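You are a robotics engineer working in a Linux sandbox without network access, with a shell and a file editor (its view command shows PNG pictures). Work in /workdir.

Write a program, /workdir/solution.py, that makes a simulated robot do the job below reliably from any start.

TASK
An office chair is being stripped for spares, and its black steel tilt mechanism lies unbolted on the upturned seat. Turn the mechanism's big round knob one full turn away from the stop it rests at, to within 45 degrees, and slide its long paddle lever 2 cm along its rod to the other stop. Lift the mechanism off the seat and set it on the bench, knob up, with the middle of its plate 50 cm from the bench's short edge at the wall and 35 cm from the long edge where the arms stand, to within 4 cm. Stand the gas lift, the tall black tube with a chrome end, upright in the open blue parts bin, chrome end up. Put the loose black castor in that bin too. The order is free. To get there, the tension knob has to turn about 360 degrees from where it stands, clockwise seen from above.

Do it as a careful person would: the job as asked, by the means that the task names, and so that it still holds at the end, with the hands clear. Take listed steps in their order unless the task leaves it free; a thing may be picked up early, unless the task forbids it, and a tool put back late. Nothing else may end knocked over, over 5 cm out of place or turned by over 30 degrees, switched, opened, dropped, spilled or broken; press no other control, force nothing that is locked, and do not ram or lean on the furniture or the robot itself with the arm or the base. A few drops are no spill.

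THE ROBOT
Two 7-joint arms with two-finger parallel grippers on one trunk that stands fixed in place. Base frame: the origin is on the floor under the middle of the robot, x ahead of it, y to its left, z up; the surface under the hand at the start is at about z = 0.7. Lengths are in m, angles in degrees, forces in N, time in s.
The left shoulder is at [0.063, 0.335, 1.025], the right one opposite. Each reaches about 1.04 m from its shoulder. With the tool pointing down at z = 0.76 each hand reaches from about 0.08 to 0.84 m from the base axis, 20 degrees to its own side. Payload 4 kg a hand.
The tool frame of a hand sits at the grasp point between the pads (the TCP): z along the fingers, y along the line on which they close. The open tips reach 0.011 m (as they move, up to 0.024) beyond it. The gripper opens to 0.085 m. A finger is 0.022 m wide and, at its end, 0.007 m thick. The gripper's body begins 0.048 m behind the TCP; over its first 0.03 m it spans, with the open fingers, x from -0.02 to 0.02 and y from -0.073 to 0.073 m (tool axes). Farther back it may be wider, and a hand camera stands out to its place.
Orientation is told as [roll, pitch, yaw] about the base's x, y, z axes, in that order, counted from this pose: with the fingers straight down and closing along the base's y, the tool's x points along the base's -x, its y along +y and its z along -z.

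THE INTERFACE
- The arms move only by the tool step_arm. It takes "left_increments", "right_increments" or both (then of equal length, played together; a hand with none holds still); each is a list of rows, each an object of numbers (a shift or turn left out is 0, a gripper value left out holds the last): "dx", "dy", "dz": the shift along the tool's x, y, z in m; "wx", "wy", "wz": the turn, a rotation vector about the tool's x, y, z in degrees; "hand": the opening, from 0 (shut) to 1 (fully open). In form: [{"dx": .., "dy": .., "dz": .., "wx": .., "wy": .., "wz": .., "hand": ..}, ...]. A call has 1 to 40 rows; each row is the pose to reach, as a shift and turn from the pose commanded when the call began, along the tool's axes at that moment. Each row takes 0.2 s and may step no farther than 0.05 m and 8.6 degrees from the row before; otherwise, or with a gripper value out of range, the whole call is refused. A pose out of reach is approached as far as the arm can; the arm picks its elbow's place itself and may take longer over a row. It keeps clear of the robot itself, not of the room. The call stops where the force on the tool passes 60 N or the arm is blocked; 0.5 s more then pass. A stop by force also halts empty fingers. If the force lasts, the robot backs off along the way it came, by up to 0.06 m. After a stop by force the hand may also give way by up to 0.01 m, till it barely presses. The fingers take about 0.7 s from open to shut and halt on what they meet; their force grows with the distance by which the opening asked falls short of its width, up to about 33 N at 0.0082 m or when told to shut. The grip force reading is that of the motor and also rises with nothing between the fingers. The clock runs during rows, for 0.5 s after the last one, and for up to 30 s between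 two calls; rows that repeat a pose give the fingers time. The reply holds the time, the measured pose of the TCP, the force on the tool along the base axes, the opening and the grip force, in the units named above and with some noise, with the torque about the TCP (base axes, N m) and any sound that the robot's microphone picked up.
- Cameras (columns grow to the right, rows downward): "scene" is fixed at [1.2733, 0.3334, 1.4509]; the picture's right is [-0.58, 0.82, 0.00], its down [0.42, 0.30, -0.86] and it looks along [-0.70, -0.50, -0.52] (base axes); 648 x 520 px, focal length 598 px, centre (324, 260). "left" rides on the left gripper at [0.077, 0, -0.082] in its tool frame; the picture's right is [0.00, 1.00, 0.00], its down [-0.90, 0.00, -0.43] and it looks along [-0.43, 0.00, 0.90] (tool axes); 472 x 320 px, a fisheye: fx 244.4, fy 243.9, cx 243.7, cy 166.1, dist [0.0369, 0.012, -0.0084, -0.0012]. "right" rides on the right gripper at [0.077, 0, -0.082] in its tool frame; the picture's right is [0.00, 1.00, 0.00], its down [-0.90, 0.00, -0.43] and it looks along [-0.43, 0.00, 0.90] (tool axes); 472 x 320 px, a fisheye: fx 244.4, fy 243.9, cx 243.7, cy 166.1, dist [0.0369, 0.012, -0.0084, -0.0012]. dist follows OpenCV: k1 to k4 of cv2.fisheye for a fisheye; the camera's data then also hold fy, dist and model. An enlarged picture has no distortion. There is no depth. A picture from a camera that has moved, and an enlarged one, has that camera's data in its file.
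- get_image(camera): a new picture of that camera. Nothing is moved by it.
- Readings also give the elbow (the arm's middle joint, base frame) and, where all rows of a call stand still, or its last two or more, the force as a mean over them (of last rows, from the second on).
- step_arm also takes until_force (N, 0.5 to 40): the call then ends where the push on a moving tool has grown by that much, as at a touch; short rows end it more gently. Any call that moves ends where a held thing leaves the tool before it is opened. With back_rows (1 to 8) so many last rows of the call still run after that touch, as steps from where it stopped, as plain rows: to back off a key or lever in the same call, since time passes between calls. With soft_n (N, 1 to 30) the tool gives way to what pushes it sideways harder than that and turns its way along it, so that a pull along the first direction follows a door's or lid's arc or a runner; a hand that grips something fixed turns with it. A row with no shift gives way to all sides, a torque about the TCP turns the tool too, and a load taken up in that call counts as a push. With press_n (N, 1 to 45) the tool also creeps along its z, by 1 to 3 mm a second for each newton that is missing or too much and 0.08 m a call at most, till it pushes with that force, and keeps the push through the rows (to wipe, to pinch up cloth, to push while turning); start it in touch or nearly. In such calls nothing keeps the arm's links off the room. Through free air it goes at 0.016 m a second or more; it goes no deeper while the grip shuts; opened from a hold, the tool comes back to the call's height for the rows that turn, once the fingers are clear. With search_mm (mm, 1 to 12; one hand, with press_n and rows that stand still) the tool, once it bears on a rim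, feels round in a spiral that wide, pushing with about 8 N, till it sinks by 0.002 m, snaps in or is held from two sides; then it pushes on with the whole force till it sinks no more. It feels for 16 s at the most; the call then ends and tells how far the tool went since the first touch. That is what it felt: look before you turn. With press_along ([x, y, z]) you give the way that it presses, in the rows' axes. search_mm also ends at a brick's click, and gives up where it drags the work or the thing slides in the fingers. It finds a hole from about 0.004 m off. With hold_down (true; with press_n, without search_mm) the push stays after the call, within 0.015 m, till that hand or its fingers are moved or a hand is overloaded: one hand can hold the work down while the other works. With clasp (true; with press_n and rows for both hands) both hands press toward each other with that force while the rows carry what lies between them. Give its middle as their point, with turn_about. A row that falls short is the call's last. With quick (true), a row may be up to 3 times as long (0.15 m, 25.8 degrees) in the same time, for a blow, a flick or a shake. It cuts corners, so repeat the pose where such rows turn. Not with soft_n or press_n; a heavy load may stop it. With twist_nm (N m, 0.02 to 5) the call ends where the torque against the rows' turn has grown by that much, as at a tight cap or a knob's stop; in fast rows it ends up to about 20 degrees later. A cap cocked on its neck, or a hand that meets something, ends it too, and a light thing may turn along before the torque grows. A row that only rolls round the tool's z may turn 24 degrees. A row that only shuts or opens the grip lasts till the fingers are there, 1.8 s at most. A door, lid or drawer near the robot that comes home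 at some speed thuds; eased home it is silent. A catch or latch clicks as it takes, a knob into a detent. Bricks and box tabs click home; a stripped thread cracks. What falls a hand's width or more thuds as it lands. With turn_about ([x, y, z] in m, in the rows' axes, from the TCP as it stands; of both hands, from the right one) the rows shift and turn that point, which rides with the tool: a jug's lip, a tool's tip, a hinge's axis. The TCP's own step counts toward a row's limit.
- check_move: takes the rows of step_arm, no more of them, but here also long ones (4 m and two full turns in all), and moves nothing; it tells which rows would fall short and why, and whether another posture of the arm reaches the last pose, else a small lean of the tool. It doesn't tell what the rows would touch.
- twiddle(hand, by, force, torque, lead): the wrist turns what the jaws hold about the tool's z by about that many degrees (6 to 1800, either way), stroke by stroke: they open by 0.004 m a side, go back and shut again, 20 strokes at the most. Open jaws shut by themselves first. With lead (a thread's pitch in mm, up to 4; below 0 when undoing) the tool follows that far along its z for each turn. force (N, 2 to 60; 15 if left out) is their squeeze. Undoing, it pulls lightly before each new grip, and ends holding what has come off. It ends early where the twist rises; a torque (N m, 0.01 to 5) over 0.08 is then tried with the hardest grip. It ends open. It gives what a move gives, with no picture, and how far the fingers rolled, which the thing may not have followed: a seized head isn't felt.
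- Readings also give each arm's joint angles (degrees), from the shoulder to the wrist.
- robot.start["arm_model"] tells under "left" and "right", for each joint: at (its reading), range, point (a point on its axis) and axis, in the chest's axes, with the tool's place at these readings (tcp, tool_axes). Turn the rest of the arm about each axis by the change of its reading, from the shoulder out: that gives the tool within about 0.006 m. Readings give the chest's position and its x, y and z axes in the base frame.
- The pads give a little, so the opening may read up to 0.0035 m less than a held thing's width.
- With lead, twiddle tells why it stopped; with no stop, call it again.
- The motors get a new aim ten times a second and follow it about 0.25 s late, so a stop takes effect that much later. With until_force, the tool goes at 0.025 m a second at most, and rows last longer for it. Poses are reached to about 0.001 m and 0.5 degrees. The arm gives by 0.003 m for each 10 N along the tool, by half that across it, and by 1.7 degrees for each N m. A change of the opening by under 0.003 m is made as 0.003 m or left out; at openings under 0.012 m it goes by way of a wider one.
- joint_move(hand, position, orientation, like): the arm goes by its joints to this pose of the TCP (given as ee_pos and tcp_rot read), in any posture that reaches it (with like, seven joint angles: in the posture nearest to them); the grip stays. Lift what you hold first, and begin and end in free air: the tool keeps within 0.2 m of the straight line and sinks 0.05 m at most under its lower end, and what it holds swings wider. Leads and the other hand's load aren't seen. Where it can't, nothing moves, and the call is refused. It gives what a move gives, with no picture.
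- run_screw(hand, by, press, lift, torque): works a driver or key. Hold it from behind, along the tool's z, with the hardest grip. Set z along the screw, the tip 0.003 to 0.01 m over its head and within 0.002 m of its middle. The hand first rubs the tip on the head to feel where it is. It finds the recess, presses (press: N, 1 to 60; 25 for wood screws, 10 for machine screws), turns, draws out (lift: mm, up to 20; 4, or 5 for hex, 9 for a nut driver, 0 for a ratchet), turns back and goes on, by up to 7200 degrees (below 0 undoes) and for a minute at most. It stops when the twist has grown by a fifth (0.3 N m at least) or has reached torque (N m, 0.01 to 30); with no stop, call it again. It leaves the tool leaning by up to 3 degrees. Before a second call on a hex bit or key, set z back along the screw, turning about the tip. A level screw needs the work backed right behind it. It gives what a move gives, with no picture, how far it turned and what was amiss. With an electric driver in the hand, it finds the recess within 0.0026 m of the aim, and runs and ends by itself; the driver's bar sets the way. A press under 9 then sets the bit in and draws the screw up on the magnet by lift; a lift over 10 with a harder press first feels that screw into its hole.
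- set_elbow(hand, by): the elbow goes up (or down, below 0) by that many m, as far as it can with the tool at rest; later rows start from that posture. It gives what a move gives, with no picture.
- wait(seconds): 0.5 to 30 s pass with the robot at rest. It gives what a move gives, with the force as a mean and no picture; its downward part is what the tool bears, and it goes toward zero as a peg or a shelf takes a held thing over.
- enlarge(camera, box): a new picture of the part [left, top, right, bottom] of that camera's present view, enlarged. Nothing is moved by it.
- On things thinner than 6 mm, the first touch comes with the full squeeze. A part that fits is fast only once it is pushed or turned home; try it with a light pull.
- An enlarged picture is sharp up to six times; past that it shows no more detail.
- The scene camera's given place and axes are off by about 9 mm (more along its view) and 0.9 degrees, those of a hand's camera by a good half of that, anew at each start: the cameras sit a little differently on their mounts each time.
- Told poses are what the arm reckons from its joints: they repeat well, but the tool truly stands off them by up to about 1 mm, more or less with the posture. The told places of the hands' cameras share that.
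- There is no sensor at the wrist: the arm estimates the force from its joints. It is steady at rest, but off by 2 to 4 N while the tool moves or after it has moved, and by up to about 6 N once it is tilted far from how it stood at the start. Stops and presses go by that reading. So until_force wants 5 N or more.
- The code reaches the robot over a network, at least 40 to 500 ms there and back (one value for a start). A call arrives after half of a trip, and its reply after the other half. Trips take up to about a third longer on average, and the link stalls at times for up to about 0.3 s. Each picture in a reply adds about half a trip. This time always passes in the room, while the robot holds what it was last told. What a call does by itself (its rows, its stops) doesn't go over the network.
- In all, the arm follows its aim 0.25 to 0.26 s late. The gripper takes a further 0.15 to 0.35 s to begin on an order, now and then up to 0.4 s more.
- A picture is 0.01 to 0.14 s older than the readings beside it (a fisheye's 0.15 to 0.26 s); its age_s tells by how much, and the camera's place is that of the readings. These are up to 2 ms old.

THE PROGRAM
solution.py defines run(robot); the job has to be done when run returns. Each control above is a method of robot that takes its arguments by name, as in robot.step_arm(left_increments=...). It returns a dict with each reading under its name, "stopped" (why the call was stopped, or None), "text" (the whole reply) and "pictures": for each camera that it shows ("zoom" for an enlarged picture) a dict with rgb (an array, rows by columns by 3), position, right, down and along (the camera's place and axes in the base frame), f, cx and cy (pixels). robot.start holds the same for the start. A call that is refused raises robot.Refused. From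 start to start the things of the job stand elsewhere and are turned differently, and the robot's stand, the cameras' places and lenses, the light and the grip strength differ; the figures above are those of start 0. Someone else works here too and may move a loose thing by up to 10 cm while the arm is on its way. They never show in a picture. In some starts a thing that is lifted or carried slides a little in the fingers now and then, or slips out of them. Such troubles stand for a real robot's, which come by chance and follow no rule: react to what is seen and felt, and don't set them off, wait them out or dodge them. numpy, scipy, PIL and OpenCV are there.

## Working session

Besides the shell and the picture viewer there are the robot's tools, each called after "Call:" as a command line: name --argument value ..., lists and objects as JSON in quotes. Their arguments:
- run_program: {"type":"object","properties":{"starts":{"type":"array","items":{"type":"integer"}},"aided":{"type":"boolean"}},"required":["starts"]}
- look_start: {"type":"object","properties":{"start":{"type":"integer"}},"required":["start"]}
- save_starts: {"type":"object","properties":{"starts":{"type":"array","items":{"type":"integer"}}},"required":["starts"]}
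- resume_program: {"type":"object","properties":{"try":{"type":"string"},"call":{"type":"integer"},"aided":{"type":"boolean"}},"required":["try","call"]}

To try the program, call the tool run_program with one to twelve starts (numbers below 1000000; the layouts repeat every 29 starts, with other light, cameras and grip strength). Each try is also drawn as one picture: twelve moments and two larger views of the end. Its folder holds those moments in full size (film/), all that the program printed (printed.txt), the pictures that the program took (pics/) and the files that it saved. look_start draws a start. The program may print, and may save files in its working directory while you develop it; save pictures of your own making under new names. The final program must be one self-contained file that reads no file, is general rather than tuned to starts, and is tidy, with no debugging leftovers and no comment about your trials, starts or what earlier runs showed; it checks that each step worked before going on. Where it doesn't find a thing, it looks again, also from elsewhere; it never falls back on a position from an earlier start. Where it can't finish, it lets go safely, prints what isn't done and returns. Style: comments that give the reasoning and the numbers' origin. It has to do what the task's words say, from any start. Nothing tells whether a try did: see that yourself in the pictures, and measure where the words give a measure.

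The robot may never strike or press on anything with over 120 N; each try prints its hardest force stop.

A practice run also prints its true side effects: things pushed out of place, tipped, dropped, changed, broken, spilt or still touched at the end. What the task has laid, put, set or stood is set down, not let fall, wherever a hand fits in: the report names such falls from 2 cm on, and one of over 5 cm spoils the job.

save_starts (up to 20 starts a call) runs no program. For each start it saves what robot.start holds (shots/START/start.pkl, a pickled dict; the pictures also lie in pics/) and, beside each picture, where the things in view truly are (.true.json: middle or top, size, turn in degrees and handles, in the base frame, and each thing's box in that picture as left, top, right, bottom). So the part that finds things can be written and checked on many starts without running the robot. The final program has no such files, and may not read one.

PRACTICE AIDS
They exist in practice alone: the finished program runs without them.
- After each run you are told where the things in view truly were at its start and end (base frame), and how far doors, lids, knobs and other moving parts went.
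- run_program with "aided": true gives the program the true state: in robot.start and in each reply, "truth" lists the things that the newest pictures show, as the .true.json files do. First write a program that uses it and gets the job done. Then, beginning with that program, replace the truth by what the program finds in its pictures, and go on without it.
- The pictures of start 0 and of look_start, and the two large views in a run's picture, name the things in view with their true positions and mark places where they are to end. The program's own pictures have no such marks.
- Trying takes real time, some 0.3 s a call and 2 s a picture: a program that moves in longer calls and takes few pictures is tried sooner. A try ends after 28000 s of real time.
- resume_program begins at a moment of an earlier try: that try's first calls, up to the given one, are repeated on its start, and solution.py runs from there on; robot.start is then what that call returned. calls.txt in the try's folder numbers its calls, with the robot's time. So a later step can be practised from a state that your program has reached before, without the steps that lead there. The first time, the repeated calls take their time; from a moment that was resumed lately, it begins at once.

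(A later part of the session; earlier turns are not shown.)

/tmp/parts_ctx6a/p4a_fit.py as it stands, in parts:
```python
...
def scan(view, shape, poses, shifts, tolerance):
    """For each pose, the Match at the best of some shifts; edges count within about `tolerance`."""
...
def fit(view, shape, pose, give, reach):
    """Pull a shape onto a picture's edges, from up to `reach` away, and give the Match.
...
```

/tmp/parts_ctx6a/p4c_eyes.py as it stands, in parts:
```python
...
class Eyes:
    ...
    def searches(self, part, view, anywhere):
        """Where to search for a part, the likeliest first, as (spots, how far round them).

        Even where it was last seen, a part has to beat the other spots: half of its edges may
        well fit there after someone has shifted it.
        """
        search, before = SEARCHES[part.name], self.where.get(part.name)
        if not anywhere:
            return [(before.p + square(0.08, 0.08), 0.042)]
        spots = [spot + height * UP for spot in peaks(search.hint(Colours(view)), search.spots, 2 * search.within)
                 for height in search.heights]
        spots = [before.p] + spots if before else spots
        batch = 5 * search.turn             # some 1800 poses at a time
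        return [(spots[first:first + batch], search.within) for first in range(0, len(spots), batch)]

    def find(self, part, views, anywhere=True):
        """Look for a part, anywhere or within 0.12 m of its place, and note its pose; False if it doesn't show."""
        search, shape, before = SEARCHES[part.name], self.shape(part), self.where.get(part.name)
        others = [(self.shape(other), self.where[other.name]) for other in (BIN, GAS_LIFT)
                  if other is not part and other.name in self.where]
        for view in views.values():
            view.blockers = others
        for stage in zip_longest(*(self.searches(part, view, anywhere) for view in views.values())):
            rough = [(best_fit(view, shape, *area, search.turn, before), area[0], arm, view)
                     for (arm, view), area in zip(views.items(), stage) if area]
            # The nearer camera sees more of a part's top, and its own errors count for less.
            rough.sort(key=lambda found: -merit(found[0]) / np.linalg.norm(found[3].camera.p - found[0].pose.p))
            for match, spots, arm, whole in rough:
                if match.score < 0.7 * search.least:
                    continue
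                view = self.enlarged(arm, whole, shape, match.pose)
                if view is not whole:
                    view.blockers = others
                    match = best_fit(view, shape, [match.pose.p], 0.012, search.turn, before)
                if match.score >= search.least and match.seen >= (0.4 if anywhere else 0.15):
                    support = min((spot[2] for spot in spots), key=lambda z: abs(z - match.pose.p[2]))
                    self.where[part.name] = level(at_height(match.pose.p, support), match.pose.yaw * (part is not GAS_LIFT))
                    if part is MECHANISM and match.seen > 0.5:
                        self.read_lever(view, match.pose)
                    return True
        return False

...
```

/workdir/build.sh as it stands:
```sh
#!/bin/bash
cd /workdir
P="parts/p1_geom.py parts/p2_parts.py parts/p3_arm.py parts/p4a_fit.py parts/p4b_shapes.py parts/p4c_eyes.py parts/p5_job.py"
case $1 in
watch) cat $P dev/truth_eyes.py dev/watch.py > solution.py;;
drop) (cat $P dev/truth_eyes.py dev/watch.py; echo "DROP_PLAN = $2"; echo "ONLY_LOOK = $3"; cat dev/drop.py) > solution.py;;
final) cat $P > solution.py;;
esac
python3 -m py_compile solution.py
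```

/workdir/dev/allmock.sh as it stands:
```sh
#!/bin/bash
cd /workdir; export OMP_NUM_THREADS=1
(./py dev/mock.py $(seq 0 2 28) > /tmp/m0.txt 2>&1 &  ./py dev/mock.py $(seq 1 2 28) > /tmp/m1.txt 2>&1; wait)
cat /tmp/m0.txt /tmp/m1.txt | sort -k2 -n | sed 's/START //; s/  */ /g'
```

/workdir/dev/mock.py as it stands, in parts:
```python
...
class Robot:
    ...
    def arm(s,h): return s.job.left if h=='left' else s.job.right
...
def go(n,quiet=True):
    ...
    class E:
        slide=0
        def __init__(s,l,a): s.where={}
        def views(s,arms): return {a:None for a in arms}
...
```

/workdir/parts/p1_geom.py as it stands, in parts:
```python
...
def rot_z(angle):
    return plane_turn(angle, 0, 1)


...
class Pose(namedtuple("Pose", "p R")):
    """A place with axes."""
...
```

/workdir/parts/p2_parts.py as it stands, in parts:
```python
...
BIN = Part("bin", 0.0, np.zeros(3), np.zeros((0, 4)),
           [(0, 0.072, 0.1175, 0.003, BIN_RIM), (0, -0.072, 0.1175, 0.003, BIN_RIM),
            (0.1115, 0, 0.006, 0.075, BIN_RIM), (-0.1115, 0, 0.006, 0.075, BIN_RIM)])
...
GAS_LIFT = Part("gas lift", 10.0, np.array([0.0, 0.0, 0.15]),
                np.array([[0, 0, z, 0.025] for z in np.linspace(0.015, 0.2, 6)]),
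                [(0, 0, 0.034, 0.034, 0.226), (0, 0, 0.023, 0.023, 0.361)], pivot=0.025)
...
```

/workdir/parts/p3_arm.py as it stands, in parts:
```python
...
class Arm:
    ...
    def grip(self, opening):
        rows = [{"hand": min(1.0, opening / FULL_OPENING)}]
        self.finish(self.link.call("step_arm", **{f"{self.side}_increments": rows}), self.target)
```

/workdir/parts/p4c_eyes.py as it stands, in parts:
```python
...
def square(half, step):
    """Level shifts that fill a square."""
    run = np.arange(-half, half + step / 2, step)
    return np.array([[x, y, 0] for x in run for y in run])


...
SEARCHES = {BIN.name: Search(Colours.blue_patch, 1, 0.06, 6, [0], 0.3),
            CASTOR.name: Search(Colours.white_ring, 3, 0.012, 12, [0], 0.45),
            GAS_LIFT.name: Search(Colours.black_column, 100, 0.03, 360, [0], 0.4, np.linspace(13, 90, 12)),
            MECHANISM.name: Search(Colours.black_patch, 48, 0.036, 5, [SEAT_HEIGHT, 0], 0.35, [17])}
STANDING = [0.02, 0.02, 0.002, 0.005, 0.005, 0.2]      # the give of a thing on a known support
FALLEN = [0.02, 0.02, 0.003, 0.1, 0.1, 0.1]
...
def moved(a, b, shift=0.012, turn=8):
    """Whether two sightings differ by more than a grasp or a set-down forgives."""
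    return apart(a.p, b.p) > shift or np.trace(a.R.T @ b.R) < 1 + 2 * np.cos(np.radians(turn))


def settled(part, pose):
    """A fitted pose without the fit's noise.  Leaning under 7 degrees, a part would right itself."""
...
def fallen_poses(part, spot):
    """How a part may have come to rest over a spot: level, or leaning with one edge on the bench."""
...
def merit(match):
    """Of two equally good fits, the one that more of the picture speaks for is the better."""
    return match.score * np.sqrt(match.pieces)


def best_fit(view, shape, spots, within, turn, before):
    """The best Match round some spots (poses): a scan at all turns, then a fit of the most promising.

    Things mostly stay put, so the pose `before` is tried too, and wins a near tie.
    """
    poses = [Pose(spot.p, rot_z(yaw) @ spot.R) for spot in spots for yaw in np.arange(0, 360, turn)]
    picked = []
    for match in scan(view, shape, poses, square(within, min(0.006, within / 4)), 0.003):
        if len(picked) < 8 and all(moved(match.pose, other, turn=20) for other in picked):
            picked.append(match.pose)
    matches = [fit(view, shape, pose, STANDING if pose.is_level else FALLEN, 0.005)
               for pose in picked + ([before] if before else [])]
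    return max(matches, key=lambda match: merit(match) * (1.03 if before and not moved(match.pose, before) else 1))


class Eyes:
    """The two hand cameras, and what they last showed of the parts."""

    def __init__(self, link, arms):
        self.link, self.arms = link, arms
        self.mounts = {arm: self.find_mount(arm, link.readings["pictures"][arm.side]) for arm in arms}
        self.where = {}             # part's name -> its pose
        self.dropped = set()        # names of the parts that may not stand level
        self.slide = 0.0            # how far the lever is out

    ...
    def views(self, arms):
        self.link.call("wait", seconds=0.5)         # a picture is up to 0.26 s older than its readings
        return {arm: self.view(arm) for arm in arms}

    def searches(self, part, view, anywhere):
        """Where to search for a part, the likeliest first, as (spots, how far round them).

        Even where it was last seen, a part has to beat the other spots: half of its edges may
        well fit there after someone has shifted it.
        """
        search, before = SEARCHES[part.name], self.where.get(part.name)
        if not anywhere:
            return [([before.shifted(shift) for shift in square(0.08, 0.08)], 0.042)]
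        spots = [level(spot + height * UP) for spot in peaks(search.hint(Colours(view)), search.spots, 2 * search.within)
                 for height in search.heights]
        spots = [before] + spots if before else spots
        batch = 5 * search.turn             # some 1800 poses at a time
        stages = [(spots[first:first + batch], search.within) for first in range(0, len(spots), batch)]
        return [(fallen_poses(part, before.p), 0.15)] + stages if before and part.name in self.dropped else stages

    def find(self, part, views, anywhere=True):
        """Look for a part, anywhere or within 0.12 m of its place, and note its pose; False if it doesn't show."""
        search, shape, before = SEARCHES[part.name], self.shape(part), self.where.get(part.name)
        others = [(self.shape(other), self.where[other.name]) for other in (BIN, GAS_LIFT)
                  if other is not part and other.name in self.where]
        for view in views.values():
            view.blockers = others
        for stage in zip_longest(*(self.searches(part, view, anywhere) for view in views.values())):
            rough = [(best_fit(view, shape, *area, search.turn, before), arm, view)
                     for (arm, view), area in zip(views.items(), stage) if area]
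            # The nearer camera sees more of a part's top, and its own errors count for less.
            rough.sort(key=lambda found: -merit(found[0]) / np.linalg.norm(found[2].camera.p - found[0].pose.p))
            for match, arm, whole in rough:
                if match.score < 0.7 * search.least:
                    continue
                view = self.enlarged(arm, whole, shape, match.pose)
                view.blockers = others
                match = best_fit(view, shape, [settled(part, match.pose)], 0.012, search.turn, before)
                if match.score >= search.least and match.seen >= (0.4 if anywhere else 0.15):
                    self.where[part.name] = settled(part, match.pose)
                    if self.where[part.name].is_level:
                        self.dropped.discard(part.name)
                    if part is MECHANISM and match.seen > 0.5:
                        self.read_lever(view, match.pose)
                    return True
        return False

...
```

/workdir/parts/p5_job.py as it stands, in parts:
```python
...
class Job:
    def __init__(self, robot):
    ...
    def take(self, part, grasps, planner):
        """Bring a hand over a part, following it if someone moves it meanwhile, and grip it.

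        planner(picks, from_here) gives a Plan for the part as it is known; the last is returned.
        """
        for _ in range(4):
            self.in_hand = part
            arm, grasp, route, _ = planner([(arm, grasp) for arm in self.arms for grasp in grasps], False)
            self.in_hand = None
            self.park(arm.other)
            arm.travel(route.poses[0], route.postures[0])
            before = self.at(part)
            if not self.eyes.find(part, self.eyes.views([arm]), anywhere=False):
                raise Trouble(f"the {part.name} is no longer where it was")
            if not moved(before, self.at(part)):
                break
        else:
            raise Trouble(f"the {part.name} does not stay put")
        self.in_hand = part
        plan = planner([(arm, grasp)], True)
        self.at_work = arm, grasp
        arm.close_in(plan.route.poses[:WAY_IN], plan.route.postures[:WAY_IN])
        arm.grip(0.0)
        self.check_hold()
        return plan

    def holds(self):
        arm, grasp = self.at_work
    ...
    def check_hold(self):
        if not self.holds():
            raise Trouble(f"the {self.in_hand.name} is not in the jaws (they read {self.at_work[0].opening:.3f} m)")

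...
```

```bash
cd /workdir && python3 - <<'E'
import re
p='parts/p4c_eyes.py'; s=open(p).read()
old=s[s.index('def best_fit('):s.index('class Eyes:')]
new='''def promising(view, shape, spots, within, turn):
    """The eight best unlike poses round some spots (poses), from a scan at all turns."""
    poses, picked = [Pose(spot.p, rot_z(yaw) @ spot.R) for spot in spots for yaw in np.arange(0, 360, turn)], []
    for match in scan(view, shape, poses, square(within, min(0.006, within / 4)), 0.003):
        if len(picked) < 8 and all(moved(match.pose, other, turn=20) for other in picked):
            picked.append(match.pose)
    return picked


def fit_part(view, shape, pose):
    return fit(view, shape, pose, STANDING if pose.is_level else FALLEN, 0.005)


def best_fit(view, shape, spots, within, turn, before):
    """The best Match round some spots.  Things mostly stay put: the pose `before` wins a near tie."""
    poses = promising(view, shape, spots, within, turn) + ([before] if before else [])
    return max((fit_part(view, shape, pose) for pose in poses),
               key=lambda match: merit(match) * (1.03 if before and not moved(match.pose, before) else 1))


def evidence(views, shape, pose):
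    """How many more pieces of edge the views show at a pose than the 30 % that chance does."""
    near = [scan(view, shape, [pose], square(0.012, 0.003), 0.003)[0].pose for view in views]
    matches = [fit(view, shape, pose, STANDING, 0.005) for view, pose in zip(views, near)]
    return sum((match.score - 0.3) * match.pieces for match in matches)


'''
s=s.replace(old,new)
old=s[s.index("        stages = [(spots[first"):s.index("            rough = [(best_fit(")]
new='''        return [(spots[first:first + batch], search.within) for first in range(0, len(spots), batch)]

    def landed(self, part, views):
        """The pose in which a dropped part has come to rest, or None.

        In one view an upright tube looks much like one that lies pointing away, so each view's
        guesses are judged in all views.
        """
        shape, fallen = self.shape(part), (fallen_poses(part, self.where[part.name].p), 0.15)
        guesses = [settled(part, fit_part(view, shape, pose).pose) for view in views
                   for area in (self.searches(part, view, True)[0], fallen)
                   for pose in promising(view, shape, *area, SEARCHES[part.name].turn)]
        weights = [evidence(views, shape, pose) for pose in guesses]
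        return guesses[np.argmax(weights)] if max(weights) > 0 else None

    def find(self, part, views, anywhere=True):
        """Look for a part, anywhere or within 0.12 m of its place, and note its pose; False if it doesn't show."""
        search, shape, before = SEARCHES[part.name], self.shape(part), self.where.get(part.name)
        others = [(self.shape(other), self.where[other.name]) for other in (BIN, GAS_LIFT)
                  if other is not part and other.name in self.where]
        for view in views.values():
            view.blockers = others
        stages = list(zip_longest(*(self.searches(part, view, anywhere) for view in views.values())))
        if anywhere and before and part.name in self.dropped:
            before = self.landed(part, views.values())
            stages = [[([before], 0.012)] * len(views)] + stages if before else stages
        for stage in stages:
'''
s=s.replace(old,new)
s=s.replace('''                    if self.where[part.name].is_level:
                        self.dropped.discard(part.name)
''','')
s=s.replace("# names of the parts that may not stand level","# names of the parts that have fallen and not been gripped since")
open(p,'w').write(s)
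p='parts/p5_job.py'; s=open(p).read()
s=s.replace('''        arm.grip(0.0)
        self.check_hold()
        return plan
''','''        arm.grip(0.0)
        self.check_hold()
        self.eyes.dropped.discard(part.name)
        return plan
''')
open(p,'w').write(s)
p='dev/mock.py'; s=open(p).read()
s=s.replace("def __init__(s,l,a): s.where={}","def __init__(s,l,a): s.where={}; s.dropped=set()")
open(p,'w').write(s)
E
./build.sh watch && cat dev/w.py && time dev/allmock.sh | cut -c1-260
```

```text
"""Loading pictures kept by the watch build."""
from vis import *
def wl(f):
    p=L(f); v=View(p['pic'],Pose(*p['mount'])); v.clear=np.float32(p['clear']); v.T=p['truth']; v.where={k:Pose(*x) for k,x in p['where'].items()}; v.rd=p['readings']; v.slide=p['slide']; return v
def g(run,n): return glob.glob(f'/workdir/runs/{run}/p{n:03d}_*.pkl')[0]
Still running in the background as job /tmp/bash_jobs.1000/68c53a5d30a4 (pid 6205).
```

```bash
cat /tmp/bash_jobs.1000/68c53a5d30a4/stdout | tail -30 | cut -c1-230; cat /tmp/bash_jobs.1000/68c53a5d30a4/stderr
```

```text
def g(run,n): return glob.glob(f'/workdir/runs/{run}/p{n:03d}_*.pkl')[0]
0 | cas l t14 to [-20 15] 126 pc5 c6 | til r t80 to [1 4] 70 pc1 c6 z0.94 tq33.4 rm0.038 | til r t0 c5 | til l t0 c0 | gas r t55 to [60 25] 6 pc11 c4 cpu 44
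1 | cas l t14 to [-10 5] -171 pc6 c8 | til r t74 to [ 83 -117] 50 pc8 c4 z0.94 tq32.9 rm0.041 | til l t30 to [1 4] 70 pc1 c2 z0.88 tq32.3 rm0.072 | til r t0 c5 | til l t0 c0 | gas r t55 to [ 60 -20] 9 pc10 c4 cpu 50
2 | cas l t14 to [-20 15] 92 pc5 c6 | til r t80 to [ 83 -158] 30 pc8 c20 z0.94 tq35.4 rm0.047 | til l t30 to [4 1] 10 pc1 c2 z0.88 tq32.3 rm0.067 | til l t0 c5 | til l t0 c1 | gas r t55 to [60 25] -8 pc11 c4 cpu 75
3 | cas l t14 to [-35 10] 117 pc6 c7 | til r t74 to [1 4] 70 pc1 c7 z0.94 tq33.4 rm0.028 | til r t0 c5 | til l t0 c0 | gas r t55 to [ 55 -10] -3 pc3 c4 cpu 52
4 | cas r t14 to [-10 5] 72 pc6 c5 | til r t80 to [2 3] 60 pc2 c9 z0.94 tq34.4 rm0.032 | til r t0 c5 | til l t0 c0 | gas r t55 to [ 60 -20] -8 pc10 c4 cpu 66
5 | cas l t14 to [-20 15] 114 pc5 c6 | til r t65 to [-80 -76] 90 pc8 c7 z0.97 tq33.3 rm0.040 | til l t0 to [0 4] 90 pc1 c2 z0.88 tq31.9 rm0.072 | til l t0 c5 | til l t0 c0 | gas r t55 to [ 60 -25] -6 pc11 c4 cpu 57
6 | cas r t0 to [-15 20] -90 pc8 c8 | til r t55 to [1 4] 80 pc1 c6 z0.94 tq33.9 rm0.029 | til r t0 c5 | til l t0 c0 | gas r t55 to [ 60 -20] 10 pc8 c4 cpu 29
7 | cas l t14 to [ 10 -10] -167 pc6 c7 | til r t65 to [ 83 -117] 50 pc8 c5 z0.94 tq33.2 rm0.041 | til l t30 to [1 4] 70 pc1 c2 z0.88 tq32.3 rm0.072 | til l t0 c5 | til l t0 c0 | gas r t55 to [-60 20] -7 pc9 c4 cpu 72
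8 | cas l t14 to [-20 15] 153 pc5 c8 | til r t65 to [ 83 -117] 50 pc8 c5 z0.94 tq33.2 rm0.037 | til l t30 to [1 4] 70 pc1 c2 z0.88 tq32.3 rm0.072 | til l t0 c5 | til l t0 c0 | gas r t55 to [60 25] -7 pc11 c4 cpu 46
9 | cas r t14 to [ 20 -15] 31 pc5 c7 | til r t80 to [1 4] 80 pc1 c4 z0.94 tq32.7 rm0.041 | til r t0 c5 | til l t0 c0 | gas r t55 to [-60 -25] -9 pc11 c4 cpu 44
10 | cas l t14 to [ 10 -10] 144 pc6 c7 | til r t65 to [-39 -76] 80 pc8 c6 z0.97 tq33.3 rm0.045 | til l t0 to [1 4] 80 pc1 c2 z0.88 tq31.6 rm0.072 | til l t0 c5 | til l t0 c0 | gas r t55 to [-60 20] 4 pc9 c4 cpu 66
11 | cas l t14 to [-10 5] 89 pc6 c8 | til r t74 to [-79 -76] 80 pc8 c5 z0.94 tq32.9 rm0.055 | til l t0 to [1 4] 80 pc1 c2 z0.88 tq31.7 rm0.072 | til l t0 c5 | til l t0 c0 | gas r t55 to [ 60 -20] 9 pc10 c4 cpu 54
12 | cas l t14 to [-10 15] 94 pc6 c6 | til r t55 to [1 4] 70 pc1 c6 z0.94 tq33.8 rm0.060 | til r t0 c5 | til l t0 c0 | gas r t55 to [60 25] -6 pc15 c4 cpu 46
13 | cas l t14 to [20 5] -171 pc5 c8 | til r t65 to [-39 -76] 70 pc9 c10 z0.94 tq33.9 rm0.020 | til l t0 to [1 4] 70 pc1 c2 z0.88 tq31.4 rm0.072 | til l t0 c5 | til l t0 c0 | gas r t55 to [-55 20] 9 pc7 c4 cpu 53
14 | cas l t14 to [-20 -10] 171 pc6 c7 | til r t65 to [ 83 -117] 50 pc8 c5 z0.94 tq33.2 rm0.041 | til l t30 to [1 4] 70 pc1 c2 z0.88 tq32.3 rm0.072 | til l t0 c5 | til l t0 c0 | gas r t55 to [ 60 -10] 11 pc8 c4 cpu 38
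15 | cas l t14 to [-20 15] 139 pc5 c8 | til r t55 to [-40 -76] 90 pc8 c6 z0.94 tq33.8 rm0.038 | til l t0 to [0 4] 90 pc1 c2 z0.88 tq28.9 rm0.072 | til l t0 c5 | til l t0 c0 | gas r t55 to [60 25] -1 pc11 c3 cpu 57
16 | cas l t14 to [ 10 -10] -156 pc6 c7 | til r t65 to [-11 4] 70 pc3 c6 z0.94 tq33.9 rm0.031 | til l t0 c5 | til l t0 c0 | gas r t55 to [-60 20] 4 pc9 c4 cpu 60
17 | cas r t0 to [ 15 -20] 109 pc8 c9 | til r t65 to [ 42 -77] 60 pc8 c7 z0.94 tq33.8 rm0.024 | til l t0 to [1 4] 70 pc1 c3 z0.88 tq32.6 rm0.072 | til l t0 c5 | til l t0 c0 | gas r t55 to [-60 -10] 9 pc8 c4 cpu 63
18 | cas l t14 to [-20 15] -168 pc5 c8 | til l t80 to [ 4 -1] -10 pc2 c15 z0.94 tq34.8 rm0.020 | til l t25 c5 | til l t0 c1 | gas r t55 to [60 25] -8 pc11 c4 cpu 66
19 | cas l t0 to [-15 15] -172 pc6 c7 | til r t80 to [1 4] 70 pc1 c14 z0.94 tq35.2 rm0.038 | til r t0 c6 | til l t0 c0 | gas r t55 to [60 20] 8 pc8 c4 cpu 64
20 | cas l t14 to [ 20 -15] 133 pc5 c8 | til r t65 to [ 83 -117] 50 pc8 c5 z0.94 tq33.2 rm0.037 | til l t30 to [1 4] 70 pc1 c2 z0.88 tq32.3 rm0.072 | til l t0 c5 | til l t0 c0 | gas r t55 to [-60 -25] -7 pc11 c4 cpu 49
21 | cas l t14 to [ 20 -15] 109 pc5 c6 | til r t55 to [ 42 -117] 60 pc8 c3 z0.94 tq32.6 rm0.059 | til l t0 to [1 4] 70 pc1 c2 z0.88 tq31.5 rm0.072 | til l t0 c5 | til l t0 c0 | gas r t55 to [-60 25] 9 pc11 c4 cpu 44
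22 | cas l t14 to [ 35 -10] 163 pc6 c7 | til r t55 to [-40 -76] 90 pc8 c5 z0.94 tq33.4 rm0.036 | til l t0 to [0 4] 90 pc1 c2 z0.88 tq28.9 rm0.072 | til l t0 c5 | til l t0 c0 | gas r t55 to [-55 10] 3 pc3 c4 cpu 39
23 | cas r t14 to [20 5] -108 pc6 c7 | til r t80 to [2 3] 60 pc2 c9 z0.94 tq34.4 rm0.032 | til r t0 c5 | til l t0 c0 | gas r t55 to [-60 5] -8 pc8 c4 cpu 48
24 | cas l t14 to [-20 -15] 141 pc5 c7 | til r t65 to [ 82 -117] 60 pc11 c10 z0.94 tq34.4 rm0.026 | til l t30 to [0 4] 90 pc1 c3 z0.88 tq32.4 rm0.072 | til l t0 c5 | til l t0 c0 | gas r t55 to [ 60 -20] 1 pc8 c3 cpu 55
25 | cas r t14 to [30 5] -99 pc8 c8 | til r t65 to [0 4] 90 pc1 c8 z0.99 tq33.9 rm0.040 | til r t0 c6 | til l t0 c0 | gas r t55 to [-50 15] 1 pc2 c4 cpu 41
26 | cas l t14 to [20 5] 157 pc6 c7 | til r t55 to [ 2 -157] 60 pc8 c4 z0.94 tq32.3 rm0.047 | til l t0 to [1 4] 70 pc1 c2 z0.88 tq29.1 rm0.072 | til l t0 c5 | til l t0 c0 | gas r t55 to [-60 5] -3 pc8 c4 cpu 35
27 | cas l t14 to [20 5] 169 pc6 c6 | til r t74 to [ 42 -117] 60 pc8 c7 z0.94 tq33.4 rm0.031 | til l t30 to [1 4] 70 pc1 c2 z0.88 tq31.3 rm0.072 | til l t0 c5 | til l t0 c0 | gas r t55 to [-60 5] 9 pc8 c4 cpu 34
28 | cas l t14 to [ 20 -15] 100 pc5 c6 | til r t55 to [ -80 -116] 90 pc9 c3 z0.94 tq33.0 rm0.056 | til l t0 to [0 4] 90 pc1 c2 z0.88 tq29.2 rm0.072 | til l t0 c5 | til l t0 c0 | gas r t55 to [-60 25] -0 pc11 c4 cpu 36

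real	12m32.964s
user	24m32.317s
sys	0m2.374s
```

```bash
cd /workdir && ./build.sh drop "{'tilt mechanism':(0.35,0.6),'gas lift':(0,1)}" "[]"
```

```text
(no output)
```

Call:
run_program --starts '[63,65,66,67,68,72]' --aided true

```text
start 63: the program ran to its end; ended at 593 s after 225 calls; force stops 0; side effects: none; picture: runs/019_start63/film.png
truly, at the start (base frame, m): tension knob middle [0.874, -0.121, 0.823], turned to 0.0 degrees (shut 0.0, open 720.0); tilt lock lever middle [0.676, -0.212, 0.776], slid to 0.0 (shut 0.0, open 0.02); tilt mechanism middle [0.874, -0.177, 0.792], turned -90.0 degrees; assembly bench top [0.638, 0.2, 0.7], turned -90.0 degrees; spare gas lift middle [0.515, -0.281, 0.872], turned 127.0 degrees; blue parts bin middle [0.443, -0.122, 0.762], turned -95.0 degrees; spare castor middle [0.406, 0.153, 0.727], turned -90.0 degrees; valve button of the spare gas lift middle [0.515, -0.281, 1.049], slid to -0.0 (shut 0.0, open 0.003)
truly, at the end (base frame, m): tension knob middle [0.579, 0.393, 0.764], turned to 360.1 degrees (shut 0.0, open 720.0); tilt lock lever middle [0.424, 0.215, 0.721], slid to 0.02 (shut 0.0, open 0.02); tilt mechanism middle [0.604, 0.344, 0.733], turned -64.0 degrees; assembly bench top [0.638, 0.2, 0.7], turned -90.0 degrees; spare gas lift middle [0.379, -0.134, 0.876], turned 126.0 degrees; blue parts bin middle [0.439, -0.122, 0.762], turned -95.0 degrees; spare castor middle [0.452, -0.109, 0.731], turned -157.0 degrees; valve button of the spare gas lift middle [0.379, -0.134, 1.052], slid to -0.0 (shut 0.0, open 0.003)
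truly, parts that move: tension knob turns from 0 (shut) to 720 (open) degrees: 0 at the start, 0 to 360.1 on the way, 360.1 at the end; tilt lock lever slides from 0 (shut) to 20 (open) mm: 0 at the start, 0 to 20 on the way, 20 at the end; valve button of the spare gas lift slides from 0 (shut) to 3 (open) mm: -0 at the start, -0 to -0 on the way, -0 at the end; spare castor wheel turns from 0 (shut) to 360 (open) degrees: 0 at the start, -0.5 to 1 on the way, 1 at the end
Trying to set the tilt mechanism at its place on the bench: staged drop
Trying to stand the gas lift in the bin: staged drop
All done.

start 65: the program ran to its end; ended at 640 s after 240 calls; force stops 0; side effects: none; picture: runs/019_start65/film.png
truly, at the start (base frame, m): tension knob middle [0.874, -0.122, 0.823], turned to 0.0 degrees (shut 0.0, open 720.0); tilt lock lever middle [0.676, -0.212, 0.776], slid to 0.0 (shut 0.0, open 0.02); tilt mechanism middle [0.874, -0.177, 0.792], turned -90.0 degrees; assembly bench top [0.638, 0.2, 0.7], turned -90.0 degrees; spare gas lift middle [0.332, -0.394, 0.872], turned -75.0 degrees; blue parts bin middle [0.448, -0.108, 0.762], turned -158.0 degrees; spare castor middle [0.406, 0.153, 0.727], turned -90.0 degrees; valve button of the spare gas lift middle [0.332, -0.394, 1.049], slid to -0.0 (shut 0.0, open 0.003)
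truly, at the end (base frame, m): tension knob middle [0.557, 0.374, 0.764], turned to 363.6 degrees (shut 0.0, open 720.0); tilt lock lever middle [0.522, 0.14, 0.721], slid to 0.02 (shut 0.0, open 0.02); tilt mechanism middle [0.604, 0.346, 0.733], turned -31.0 degrees; assembly bench top [0.638, 0.2, 0.7], turned -90.0 degrees; spare gas lift middle [0.445, -0.182, 0.876], turned -82.0 degrees; blue parts bin middle [0.448, -0.108, 0.762], turned -158.0 degrees; spare castor middle [0.421, -0.104, 0.731], turned -79.0 degrees; valve button of the spare gas lift middle [0.445, -0.182, 1.052], slid to -0.0 (shut 0.0, open 0.003)
truly, parts that move: tension knob turns from 0 (shut) to 720 (open) degrees: 0 at the start, 0 to 363.6 on the way, 363.6 at the end; tilt lock lever slides from 0 (shut) to 20 (open) mm: 0 at the start, 0 to 20 on the way, 20 at the end; valve button of the spare gas lift slides from 0 (shut) to 3 (open) mm: -0 at the start, -0 to -0 on the way, -0 at the end; spare castor wheel turns from 0 (shut) to 360 (open) degrees: 0 at the start, 0 to 0.3 on the way, 0.3 at the end
Trying to set the tilt mechanism at its place on the bench: the right arm stopped short: stopped (right hand): the held thing left the tool; the commanded pose is now the measured one
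Trying to stand the gas lift in the bin: staged drop
All done.

start 66: the program ran to its end; ended at 1341 s after 361 calls; force stops 0; side effects: spare gas lift tipped; spare gas lift on the floor; picture: runs/019_start66/film.png
truly, at the start (base frame, m): tension knob middle [0.874, -0.122, 0.823], turned to 0.0 degrees (shut 0.0, open 720.0); tilt lock lever middle [0.676, -0.212, 0.776], slid to 0.0 (shut 0.0, open 0.02); tilt mechanism middle [0.874, -0.177, 0.792], turned -90.0 degrees; assembly bench top [0.638, 0.2, 0.7], turned -90.0 degrees; spare gas lift middle [0.438, -0.299, 0.872], turned 168.0 degrees; blue parts bin middle [0.372, -0.085, 0.762], turned -57.0 degrees; spare castor middle [0.406, 0.153, 0.727], turned -90.0 degrees; valve button of the spare gas lift middle [0.438, -0.299, 1.049], slid to -0.0 (shut 0.0, open 0.003); spare castor wheel middle [0.438, 0.15, 0.727], turned to 0.0 degrees (shut 0.0, open 360.0)
truly, at the end (base frame, m): tension knob middle [0.616, 0.394, 0.764], turned to 362.6 degrees (shut 0.0, open 720.0); tilt lock lever middle [0.383, 0.35, 0.721], slid to 0.02 (shut 0.0, open 0.02); tilt mechanism middle [0.605, 0.34, 0.733], turned -102.0 degrees; assembly bench top [0.638, 0.2, 0.7], turned -90.0 degrees; spare gas lift middle [0.434, -0.862, 0.025], turned -7.0 degrees; blue parts bin middle [0.372, -0.085, 0.762], turned -57.0 degrees; spare castor middle [0.371, -0.07, 0.731], turned -115.0 degrees
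truly, parts that move: tension knob turns from 0 (shut) to 720 (open) degrees: 0 at the start, 0 to 362.6 on the way, 362.6 at the end; tilt lock lever slides from 0 (shut) to 20 (open) mm: 0 at the start, 0 to 20 on the way, 20 at the end; valve button of the spare gas lift slides from 0 (shut) to 3 (open) mm: -0 at the start, -0 to -0 on the way, -0 at the end; spare castor wheel turns from 0 (shut) to 360 (open) degrees: 0 at the start, -2 to 0 on the way, -2 at the end
Trying to set the tilt mechanism at its place on the bench: staged drop
Trying to set the tilt mechanism at its place on the bench: the left arm stopped short: stopped (left hand): the held thing left the tool; the commanded pose is now the measured one
Trying to stand the gas lift in the bin: the right arm stopped short: stopped (right hand): the held thing left the tool; the commanded pose is now the measured one
Trying to stand the gas lift in the bin: the right arm stopped short: stopped (right hand): the held thing left the tool; the commanded pose is now the measured one
the left arm has no free posture for [0.5  0.2  1.22]
the left arm has no free posture for [0.5  0.2  1.22]
the left arm has no free posture for [0.5  0.2  1.22]
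Trying to stand the gas lift in the bin: the gas lift is no longer where it was
the left arm has no free posture for [0.5  0.2  1.22]
the left arm has no free posture for [0.5  0.2  1.22]
the left arm has no free posture for [0.5  0.2  1.22]
Trying to stand the gas lift in the bin: the gas lift is no longer where it was
the left arm has no free posture for [0.5  0.2  1.22]
the left arm has no free posture for [0.5  0.2  1.22]
the left arm has no free posture for [0.5  0.2  1.22]
Trying to stand the gas lift in the bin: the gas lift is no longer where it was
the left arm has no free posture for [0.5  0.2  1.22]
the left arm has no free posture for [0.5  0.2  1.22]
the left arm has no free posture for [0.5  0.2  1.22]
Trying to stand the gas lift in the bin: the gas lift is no longer where it was
the left arm has no free posture for [0.5  0.2  1.22]
the left arm has no free posture for [0.5  0.2  1.22]
the left arm has no free posture for [0.5  0.2  1.22]
Not done: stand the gas lift in the bin

start 67: the program ran to its end; ended at 579 s after 226 calls; force stops 0; side effects: none; picture: runs/019_start67/film.png
truly, at the start (base frame, m): tension knob middle [0.824, -0.172, 0.823], turned to 0.0 degrees (shut 0.0, open 720.0); tilt lock lever middle [0.626, -0.262, 0.776], slid to 0.0 (shut 0.0, open 0.02); tilt mechanism middle [0.824, -0.227, 0.792], turned -90.0 degrees; assembly bench top [0.588, 0.15, 0.7], turned -90.0 degrees; spare gas lift middle [0.456, -0.312, 0.872], turned -90.0 degrees; blue parts bin middle [0.285, -0.274, 0.762], turned 2.0 degrees; spare castor middle [0.356, 0.103, 0.727], turned -90.0 degrees; valve button of the spare gas lift middle [0.456, -0.312, 1.049], slid to -0.0 (shut 0.0, open 0.003)
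truly, at the end (base frame, m): tension knob middle [0.566, 0.343, 0.764], turned to 361.6 degrees (shut 0.0, open 720.0); tilt lock lever middle [0.33, 0.328, 0.721], slid to 0.02 (shut 0.0, open 0.02); tilt mechanism middle [0.548, 0.291, 0.733], turned -109.0 degrees; assembly bench top [0.588, 0.15, 0.7], turned -90.0 degrees; spare gas lift middle [0.257, -0.212, 0.876], turned -95.0 degrees; blue parts bin middle [0.285, -0.274, 0.762], turned 2.0 degrees; spare castor middle [0.299, -0.278, 0.731], turned 121.0 degrees; valve button of the spare gas lift middle [0.257, -0.212, 1.052], slid to -0.0 (shut 0.0, open 0.003)
truly, parts that move: tension knob turns from 0 (shut) to 720 (open) degrees: 0 at the start, 0 to 361.6 on the way, 361.6 at the end; tilt lock lever slides from 0 (shut) to 20 (open) mm: 0 at the start, 0 to 20 on the way, 20 at the end; valve button of the spare gas lift slides from 0 (shut) to 3 (open) mm: -0 at the start, -0 to -0 on the way, -0 at the end; spare castor wheel turns from 0 (shut) to 360 (open) degrees: 0 at the start, -0.3 to 0.7 on the way, 0.6 at the end
Trying to set the tilt mechanism at its place on the bench: staged drop
Trying to stand the gas lift in the bin: staged drop
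All done.

start 68: the program ran to its end; ended at 738 s after 266 calls; force stops 0; side effects: none; picture: runs/019_start68/film.png
truly, at the start (base frame, m): tension knob middle [0.874, -0.122, 0.823], turned to 0.0 degrees (shut 0.0, open 720.0); tilt lock lever middle [0.676, -0.212, 0.776], slid to 0.0 (shut 0.0, open 0.02); tilt mechanism middle [0.874, -0.177, 0.792], turned -90.0 degrees; assembly bench top [0.638, 0.2, 0.7], turned -90.0 degrees; spare gas lift middle [0.485, -0.368, 0.872], turned -95.0 degrees; blue parts bin middle [0.441, -0.152, 0.762], turned 154.0 degrees; spare castor middle [0.406, 0.153, 0.727], turned -90.0 degrees; valve button of the spare gas lift middle [0.485, -0.368, 1.049], slid to -0.0 (shut 0.0, open 0.003); spare castor wheel middle [0.438, 0.15, 0.727], turned to 0.0 degrees (shut 0.0, open 360.0)
truly, at the end (base frame, m): tension knob middle [0.548, 0.371, 0.764], turned to 370.8 degrees (shut 0.0, open 720.0); tilt lock lever middle [0.515, 0.137, 0.721], slid to 0.02 (shut 0.0, open 0.02); tilt mechanism middle [0.595, 0.343, 0.733], turned -31.0 degrees; assembly bench top [0.638, 0.2, 0.7], turned -90.0 degrees; spare gas lift middle [0.392, -0.201, 0.876], turned -90.0 degrees; blue parts bin middle [0.441, -0.152, 0.762], turned 154.0 degrees; spare castor middle [0.426, -0.126, 0.731], turned -126.0 degrees; valve button of the spare gas lift middle [0.392, -0.201, 1.052], slid to -0.0 (shut 0.0, open 0.003)
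truly, parts that move: tension knob turns from 0 (shut) to 720 (open) degrees: 0 at the start, 0 to 370.8 on the way, 370.8 at the end; tilt lock lever slides from 0 (shut) to 20 (open) mm: 0 at the start, 0 to 20 on the way, 20 at the end; valve button of the spare gas lift slides from 0 (shut) to 3 (open) mm: -0 at the start, -0 to -0 on the way, -0 at the end; spare castor wheel turns from 0 (shut) to 360 (open) degrees: 0 at the start, -0.3 to 0 on the way, -0.1 at the end
Trying to set the tilt mechanism at its place on the bench: what the right hand holds is sliding out
Trying to set the tilt mechanism at its place on the bench: the left arm stopped short: stopped (left hand): the held thing left the tool; the commanded pose is now the measured one
Trying to stand the gas lift in the bin: staged drop
All done.

start 72: the program ran to its end; ended at 593 s after 216 calls; force stops 0; side effects: none; picture: runs/019_start72/film.png
truly, at the start (base frame, m): tension knob middle [0.874, -0.122, 0.823], turned to 0.0 degrees (shut 0.0, open 720.0); tilt lock lever middle [0.676, -0.212, 0.776], slid to 0.0 (shut 0.0, open 0.02); tilt mechanism middle [0.874, -0.177, 0.792], turned -90.0 degrees; assembly bench top [0.638, 0.2, 0.7], turned -90.0 degrees; spare gas lift middle [0.512, -0.286, 0.872], turned -55.0 degrees; blue parts bin middle [0.414, -0.088, 0.762], turned -179.0 degrees; spare castor middle [0.406, 0.153, 0.727], turned -90.0 degrees; spare castor wheel middle [0.438, 0.15, 0.727], turned to 0.0 degrees (shut 0.0, open 360.0)
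truly, at the end (base frame, m): tension knob middle [0.556, 0.377, 0.764], turned to 362.6 degrees (shut 0.0, open 720.0); tilt lock lever middle [0.56, 0.14, 0.721], slid to 0.02 (shut 0.0, open 0.02); tilt mechanism middle [0.608, 0.357, 0.733], turned -22.0 degrees; assembly bench top [0.638, 0.2, 0.7], turned -90.0 degrees; spare gas lift middle [0.441, -0.026, 0.876], turned -64.0 degrees; blue parts bin middle [0.414, -0.088, 0.762], turned -179.0 degrees; spare castor middle [0.397, -0.102, 0.731], turned -100.0 degrees; valve button of the spare gas lift middle [0.441, -0.026, 1.052], slid to -0.0 (shut 0.0, open 0.003)
truly, parts that move: tension knob turns from 0 (shut) to 720 (open) degrees: 0 at the start, 0 to 362.6 on the way, 362.6 at the end; tilt lock lever slides from 0 (shut) to 20 (open) mm: 0 at the start, 0 to 20 on the way, 20 at the end; spare castor wheel turns from 0 (shut) to 360 (open) degrees: 0 at the start, 0 to 0.1 on the way, 0.1 at the end; valve button of the spare gas lift slides from 0 (shut) to 3 (open) mm: -0 at the start, -0 to -0 on the way, -0 at the end
Trying to set the tilt mechanism at its place on the bench: staged drop
Trying to stand the gas lift in the bin: staged drop
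All done.
```

```bash
cd /workdir && grep -n "STEP bin_gas" runs/019_start66/log.txt | head -3; awk '/STEP bin_gas/{f=1} f' runs/019_start66/log.txt | head -120 | cut -c1-215 | sed 's/T \[[^]]*\] //; s/q \[[^]]*\]//'
```

```text
282:STEP bin_gas_lift cpu 307 knob 358
322:STEP bin_gas_lift cpu 361 knob 358
417:STEP bin_gas_lift cpu 512 knob 358
STEP bin_gas_lift cpu 307 knob 358
  162  461.0 joint r [0.6201, -0.6586, 1.3514] [40, 80, -180] F [-4.0, 0.3, -0.3] w 0.0853 0.0  
  163  466.8 joint r [0.5163, -0.285, 1.2419] [-37, 61, -160] F [-3.5, -2.2, -6.6] w 0.0853 0.0  
  164  470.1 joint r [0.429, -0.3471, 1.0826] [0, 55, -100] F [-2.7, -1.4, -3.6] w 0.0853 0.0  
  165  471.4 wait r [0.4292, -0.347, 1.0827] [0, 55, -100] F [-2.8, -1.3, -3.7] w 0.0853 0.0  
      fit gas lift p047_right n9 score 0.62 seen 1.00 e [ 2  1 -1] 0
      fit gas lift p048_rightZ n1 score 0.74 seen 1.00 e [ 2  1 -1] 0
    FIND gas lift any=0 n=1 e [2 1 0] 0 cpu 0.2 
  168  473.7 joint r [0.4313, -0.3483, 1.0826] [0, 55, -100] F [-3.6, -0.9, -4.6] w 0.0853 0.1  
  169  474.8 joint r [0.4346, -0.3318, 1.0501] [0, 55, -100] F [-2.5, -1.8, -5.0] w 0.0853 0.1  
  170  476.0 joint r [0.4378, -0.3152, 1.0175] [0, 55, -100] F [-3.5, -0.9, -4.4] w 0.0853 0.0  
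  171  477.1 joint r [0.4408, -0.2985, 0.9848] [0, 55, -100] F [-3.4, -1.2, -3.5] w 0.0853 0.0  
  172  479.0 step_ r [0.4405, -0.2985, 0.9852] [0, 55, -100] F [-4.3, -1.2, -3.1] w 0.0265 36.0  
        truth {'gas': (0.44, -0.299, 0.873, 168.0, 1)}
  173  480.7 joint r [0.4441, -0.2983, 1.0813] [1, 55, -99] F [-4.6, -1.2, -2.9] w 0.0 28.1  stopped (right hand): the held thing left the tool; the commanded
        truth {'gas': (0.439, -0.3, 0.873, 166.0, 0)}
Trying to stand the gas lift in the bin: the right arm stopped short: stopped (right hand): the held thing left the tool; the commanded pose is now the measured one
  174  482.4 wait r [0.4448, -0.299, 1.0796] [1, 55, -100] F [-3.4, -1.5, -3.6] w 0.0 28.8  
  175  483.7 step_ r [0.4449, -0.299, 1.0797] [1, 55, -100] F [-3.5, -1.5, -3.6] w 0.016 0.1  
  176  485.4 joint r [0.434, -0.3484, 1.1788] [1, 55, -100] F [-3.6, -0.6, -5.3] w 0.016 0.1  
  177  487.3 step_ r [0.4345, -0.3486, 1.1784] [1, 55, -100] F [-3.6, -1.4, -5.0] w 0.0853 0.1  
STEP survey cpu 314 knob 358
  178  493.4 joint r [0.3602, -0.2852, 1.22] [0, 0, 0] F [-2.0, 1.0, 0.8] w 0.0853 0.1  
  179  494.6 wait r [0.3602, -0.2851, 1.2199] [0, 0, 0] F [-2.0, 1.1, 0.7] w 0.0853 0.1  
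      fit bin p049_left n2 score 0.51 seen 1.00 e [1 1 0] -1
      fit bin p050_right n2 score 0.54 seen 1.00 e [-2  1  0] 1
      fit bin p051_rightZ n1 score 0.55 seen 1.00 e [-4  2  1] 0
    FIND bin any=1 n=2 e [-4  2  0] 0 cpu 1.4 
      fit gas lift p049_left n1 score 0.69 seen 0.54 e [ 4 -7  0] 0
      fit gas lift p050_right n1 score 0.58 seen 1.00 e [ 0  0 -1] 0
      fit gas lift p052_rightZ n1 score 0.69 seen 1.00 e [1 2 0] 0
    FIND gas lift any=1 n=2 e [1 2 0] 0 cpu 36.9 
      fit castor p049_left n4 score 0.78 seen 0.89 e [ 0 -2 -4] 132
      fit castor p050_right n4 score 0.72 seen 1.00 e [-4  1  1] 0
      fit castor p053_rightZ n1 score 0.73 seen 1.00 e [-4  1  1] -2
    FIND castor any=1 n=2 e [-4  1 -4] -2 cpu 0.7 
      fit tilt mechanism p049_left n25 score 0.53 seen 1.00 e [-5 -3  0] 1
      fit tilt mechanism p050_right n25 score 0.58 seen 1.00 e [-8 -3  0] 0
      fit tilt mechanism p054_leftZ n1 score 0.64 seen 1.00 e [-4  0  0] 1
    FIND tilt mechanism any=1 n=2 e [-4  0  0] 1 cpu 7.8 slide 0.0200/0.02
STEP bin_gas_lift cpu 361 knob 358
  186  543.7 joint r [0.4436, -0.3708, 1.1744] [18, 7, -55] F [-2.8, -1.0, -1.1] w 0.0853 0.1  
  187  546.9 joint r [0.4307, -0.348, 1.0822] [0, 55, -100] F [-3.9, -1.9, -3.5] w 0.0853 0.1  
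  188  548.1 wait r [0.4307, -0.348, 1.0825] [0, 55, -100] F [-3.9, -1.9, -3.4] w 0.0853 0.0  
      fit gas lift p055_right n9 score 0.57 seen 1.00 e [ 2  1 -1] 0
      fit gas lift p056_rightZ n1 score 0.72 seen 1.00 e [ 3  1 -1] 0
    FIND gas lift any=0 n=1 e [3 1 0] 0 cpu 0.2 
  191  550.9 joint r [0.4323, -0.3492, 1.0828] [0, 55, -100] F [-3.6, -1.5, -4.4] w 0.0853 0.1  
  192  552.2 joint r [0.4353, -0.3324, 1.0496] [0, 55, -100] F [-2.9, -2.6, -4.9] w 0.0853 0.1  
  193  553.3 joint r [0.4387, -0.3162, 1.0167] [0, 55, -100] F [-3.8, -1.6, -4.0] w 0.0853 0.1  
  194  554.5 joint r [0.442, -0.2991, 0.9849] [0, 55, -100] F [-3.5, -1.3, -4.1] w 0.0853 0.1  
  195  556.6 step_ r [0.4416, -0.2992, 0.9853] [0, 55, -100] F [-4.4, -1.2, -3.5] w 0.0265 36.0  
        truth {'gas': (0.441, -0.3, 0.873, 166.0, 1)}
  196  558.3 joint r [0.4417, -0.2988, 1.1052] [0, 55, -100] F [-3.5, -1.3, -15.0] w 0.0265 36.3  
        truth {'gas': (0.442, -0.299, 0.992, 166.0, 0)}
  197  559.9 joint r [0.4412, -0.2999, 1.169] [1, 55, -100] F [-2.8, -1.5, -6.0] w 0.0 25.9  stopped (right hand): the held thing left the tool; the commanded
        truth {'gas': (0.431, -0.353, 0.872, 164.0, 16)}
Trying to stand the gas lift in the bin: the right arm stopped short: stopped (right hand): the held thing left the tool; the commanded pose is now the measured one
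  198  561.6 wait r [0.4413, -0.3001, 1.1686] [1, 55, -100] F [-2.9, -1.1, -5.7] w 0.0 26.3  
        truth {'gas': (0.434, -0.862, 0.025, -7.0, 90)}
  199  562.9 step_ r [0.4413, -0.3001, 1.1686] [1, 55, -100] F [-2.9, -1.1, -5.6] w 0.016 0.1  
  200  565.6 joint r [0.4347, -0.3335, 1.2346] [1, 55, -100] F [-3.4, -0.5, -5.2] w 0.016 0.1  
  201  567.2 joint r [0.4339, -0.3415, 1.2503] [1, 55, -100] F [-4.0, -1.0, -5.1] w 0.016 0.1  
  202  569.0 joint r [0.4319, -0.3502, 1.2667] [1, 55, -100] F [-3.3, -1.4, -4.8] w 0.016 0.0  
  203  570.7 step_ r [0.4319, -0.35, 1.2667] [1, 55, -100] F [-3.3, -1.2, -4.8] w 0.0853 0.0  
STEP survey cpu 366 knob 358
  204  576.0 joint r [0.4143, -0.2951, 1.2038] [15, 11, -34] F [-1.7, 0.2, -1.5] w 0.0853 0.0  
  205  579.6 joint r [0.3607, -0.2849, 1.22] [0, 0, 0] F [-0.7, 0.5, -0.3] w 0.0853 0.0  
  206  580.8 wait r [0.3607, -0.2848, 1.22] [0, 0, 0] F [-0.7, 0.5, -0.3] w 0.0853 0.0  
      fit bin p057_left n2 score 0.52 seen 1.00 e [1 1 0] -1
      fit bin p058_right n2 score 0.52 seen 1.00 e [-2  3  0] 1
      fit bin p059_rightZ n1 score 0.56 seen 1.00 e [-4  2  1] 0
    FIND bin any=1 n=2 e [-4  2  0] 0 cpu 1.2 
      fit gas lift p057_left n1 score 0.27 seen 1.00 truth-tipped
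      fit gas lift p058_right n1 score 0.43 seen 1.00 truth-tipped
      fit gas lift p060_rightZ n1 score 0.32 seen 1.00 truth-tipped
      fit gas lift p057_left n101 score 0.37 seen 0.35 truth-tipped
      fit gas lift p058_right n101 score 0.43 seen 1.00 truth-tipped
      fit gas lift p061_rightZ n1 score 0.37 seen 1.00 truth-tipped
      fit gas lift p062_leftZ n1 score 0.21 seen 0.71 truth-tipped
    FIND gas lift any=1 n=2 NONE cpu 35.4 
      fit castor p057_left n3 score 0.82 seen 0.86 e [ 0 -1 -4] 169
      fit castor p058_right n3 score 0.80 seen 0.92 e [-3  1 -4] -83
      fit castor p063_rightZ n1 score 0.75 seen 1.00 e [-3  1  1] -2
    FIND castor any=1 n=2 e [-3  1 -4] -2 cpu 0.5 
      fit tilt mechanism p057_left n25 score 0.53 seen 1.00 e [-5 -2  0] 1
      fit tilt mechanism p058_right n25 score 0.59 seen 1.00 e [-8 -3  0] -0
      fit tilt mechanism p064_leftZ n1 score 0.63 seen 1.00 e [-4  0  0] 1
    FIND tilt mechanism any=1 n=2 e [-4  0  0] 1 cpu 7.3 slide 0.0200/0.02
the left arm has no free posture for [0.5  0.2  1.22]
STEP survey cpu 411 knob 358
  215  623.9 wait r [0.3607, -0.2848, 1.22] [0, 0, 0] F [-0.8, 0.6, -0.3] w 0.0853 0.0  
      fit bin p065_left n2 score 0.52 seen 1.00 e [1 1 0] -1
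      fit bin p066_right n2 score 0.51 seen 1.00 e [-2  2  0] 1
      fit bin p067_rightZ n1 score 0.55 seen 1.00 e [-4  2  1] 0
    FIND bin any=1 n=2 e [-4  2  0] 0 cpu 1.2 
      fit gas lift p065_left n1 score 0.27 seen 1.00 truth-tipped
      fit gas lift p066_right n1 score 0.45 seen 1.00 truth-tipped
      fit gas lift p068_rightZ n1 score 0.31 seen 1.00 truth-tipped
      fit gas lift p065_left n101 score 0.35 seen 0.36 truth-tipped
      fit gas lift p066_right n101 score 0.44 seen 1.00 truth-tipped
      fit gas lift p069_rightZ n1 score 0.35 seen 1.00 truth-tipped
      fit gas lift p070_leftZ n1 score 0.24 seen 0.71 truth-tipped
    FIND gas lift any=1 n=2 NONE cpu 37.4 
      fit castor p065_left n4 score 0.80 seen 0.90 e [ 0 -2 -4] 132
      fit castor p066_right n3 score 0.72 seen 1.00 e [-4  0  1] 0
      fit castor p071_rightZ n1 score 0.74 seen 1.00 e [-3  1  1] -2
    FIND castor any=1 n=2 e [-3  1 -4] -2 cpu 0.6 
      fit tilt mechanism p065_left n25 score 0.53 seen 1.00 e [-5 -2  0] 1
      fit tilt mechanism p066_right n25 score 0.58 seen 1.00 e [-8 -3  0] -0
      fit tilt mechanism p072_leftZ n1 score 0.65 seen 1.00 e [-4  1  0] 1
    FIND tilt mechanism any=1 n=2 e [-4  1  0] 1 cpu 7.5 slide 0.0200/0.02
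the left arm has no free posture for [0.5  0.2  1.22]
STEP survey cpu 457 knob 358
  224  667.2 wait r [0.3607, -0.2848, 1.22] [0, 0, 0] F [-0.8, 0.6, -0.5] w 0.0853 0.1  
      fit bin p073_left n2 score 0.53 seen 1.00 e [2 1 0] -1
      fit bin p074_right n2 score 0.50 seen 1.00 e [-2  3  0] 1
      fit bin p075_rightZ n1 score 0.55 seen 1.00 e [-4  2  1] 0
    FIND bin any=1 n=2 e [-4  2  0] 0 cpu 1.3 
      fit gas lift p073_left n1 score 0.26 seen 1.00 truth-tipped
```

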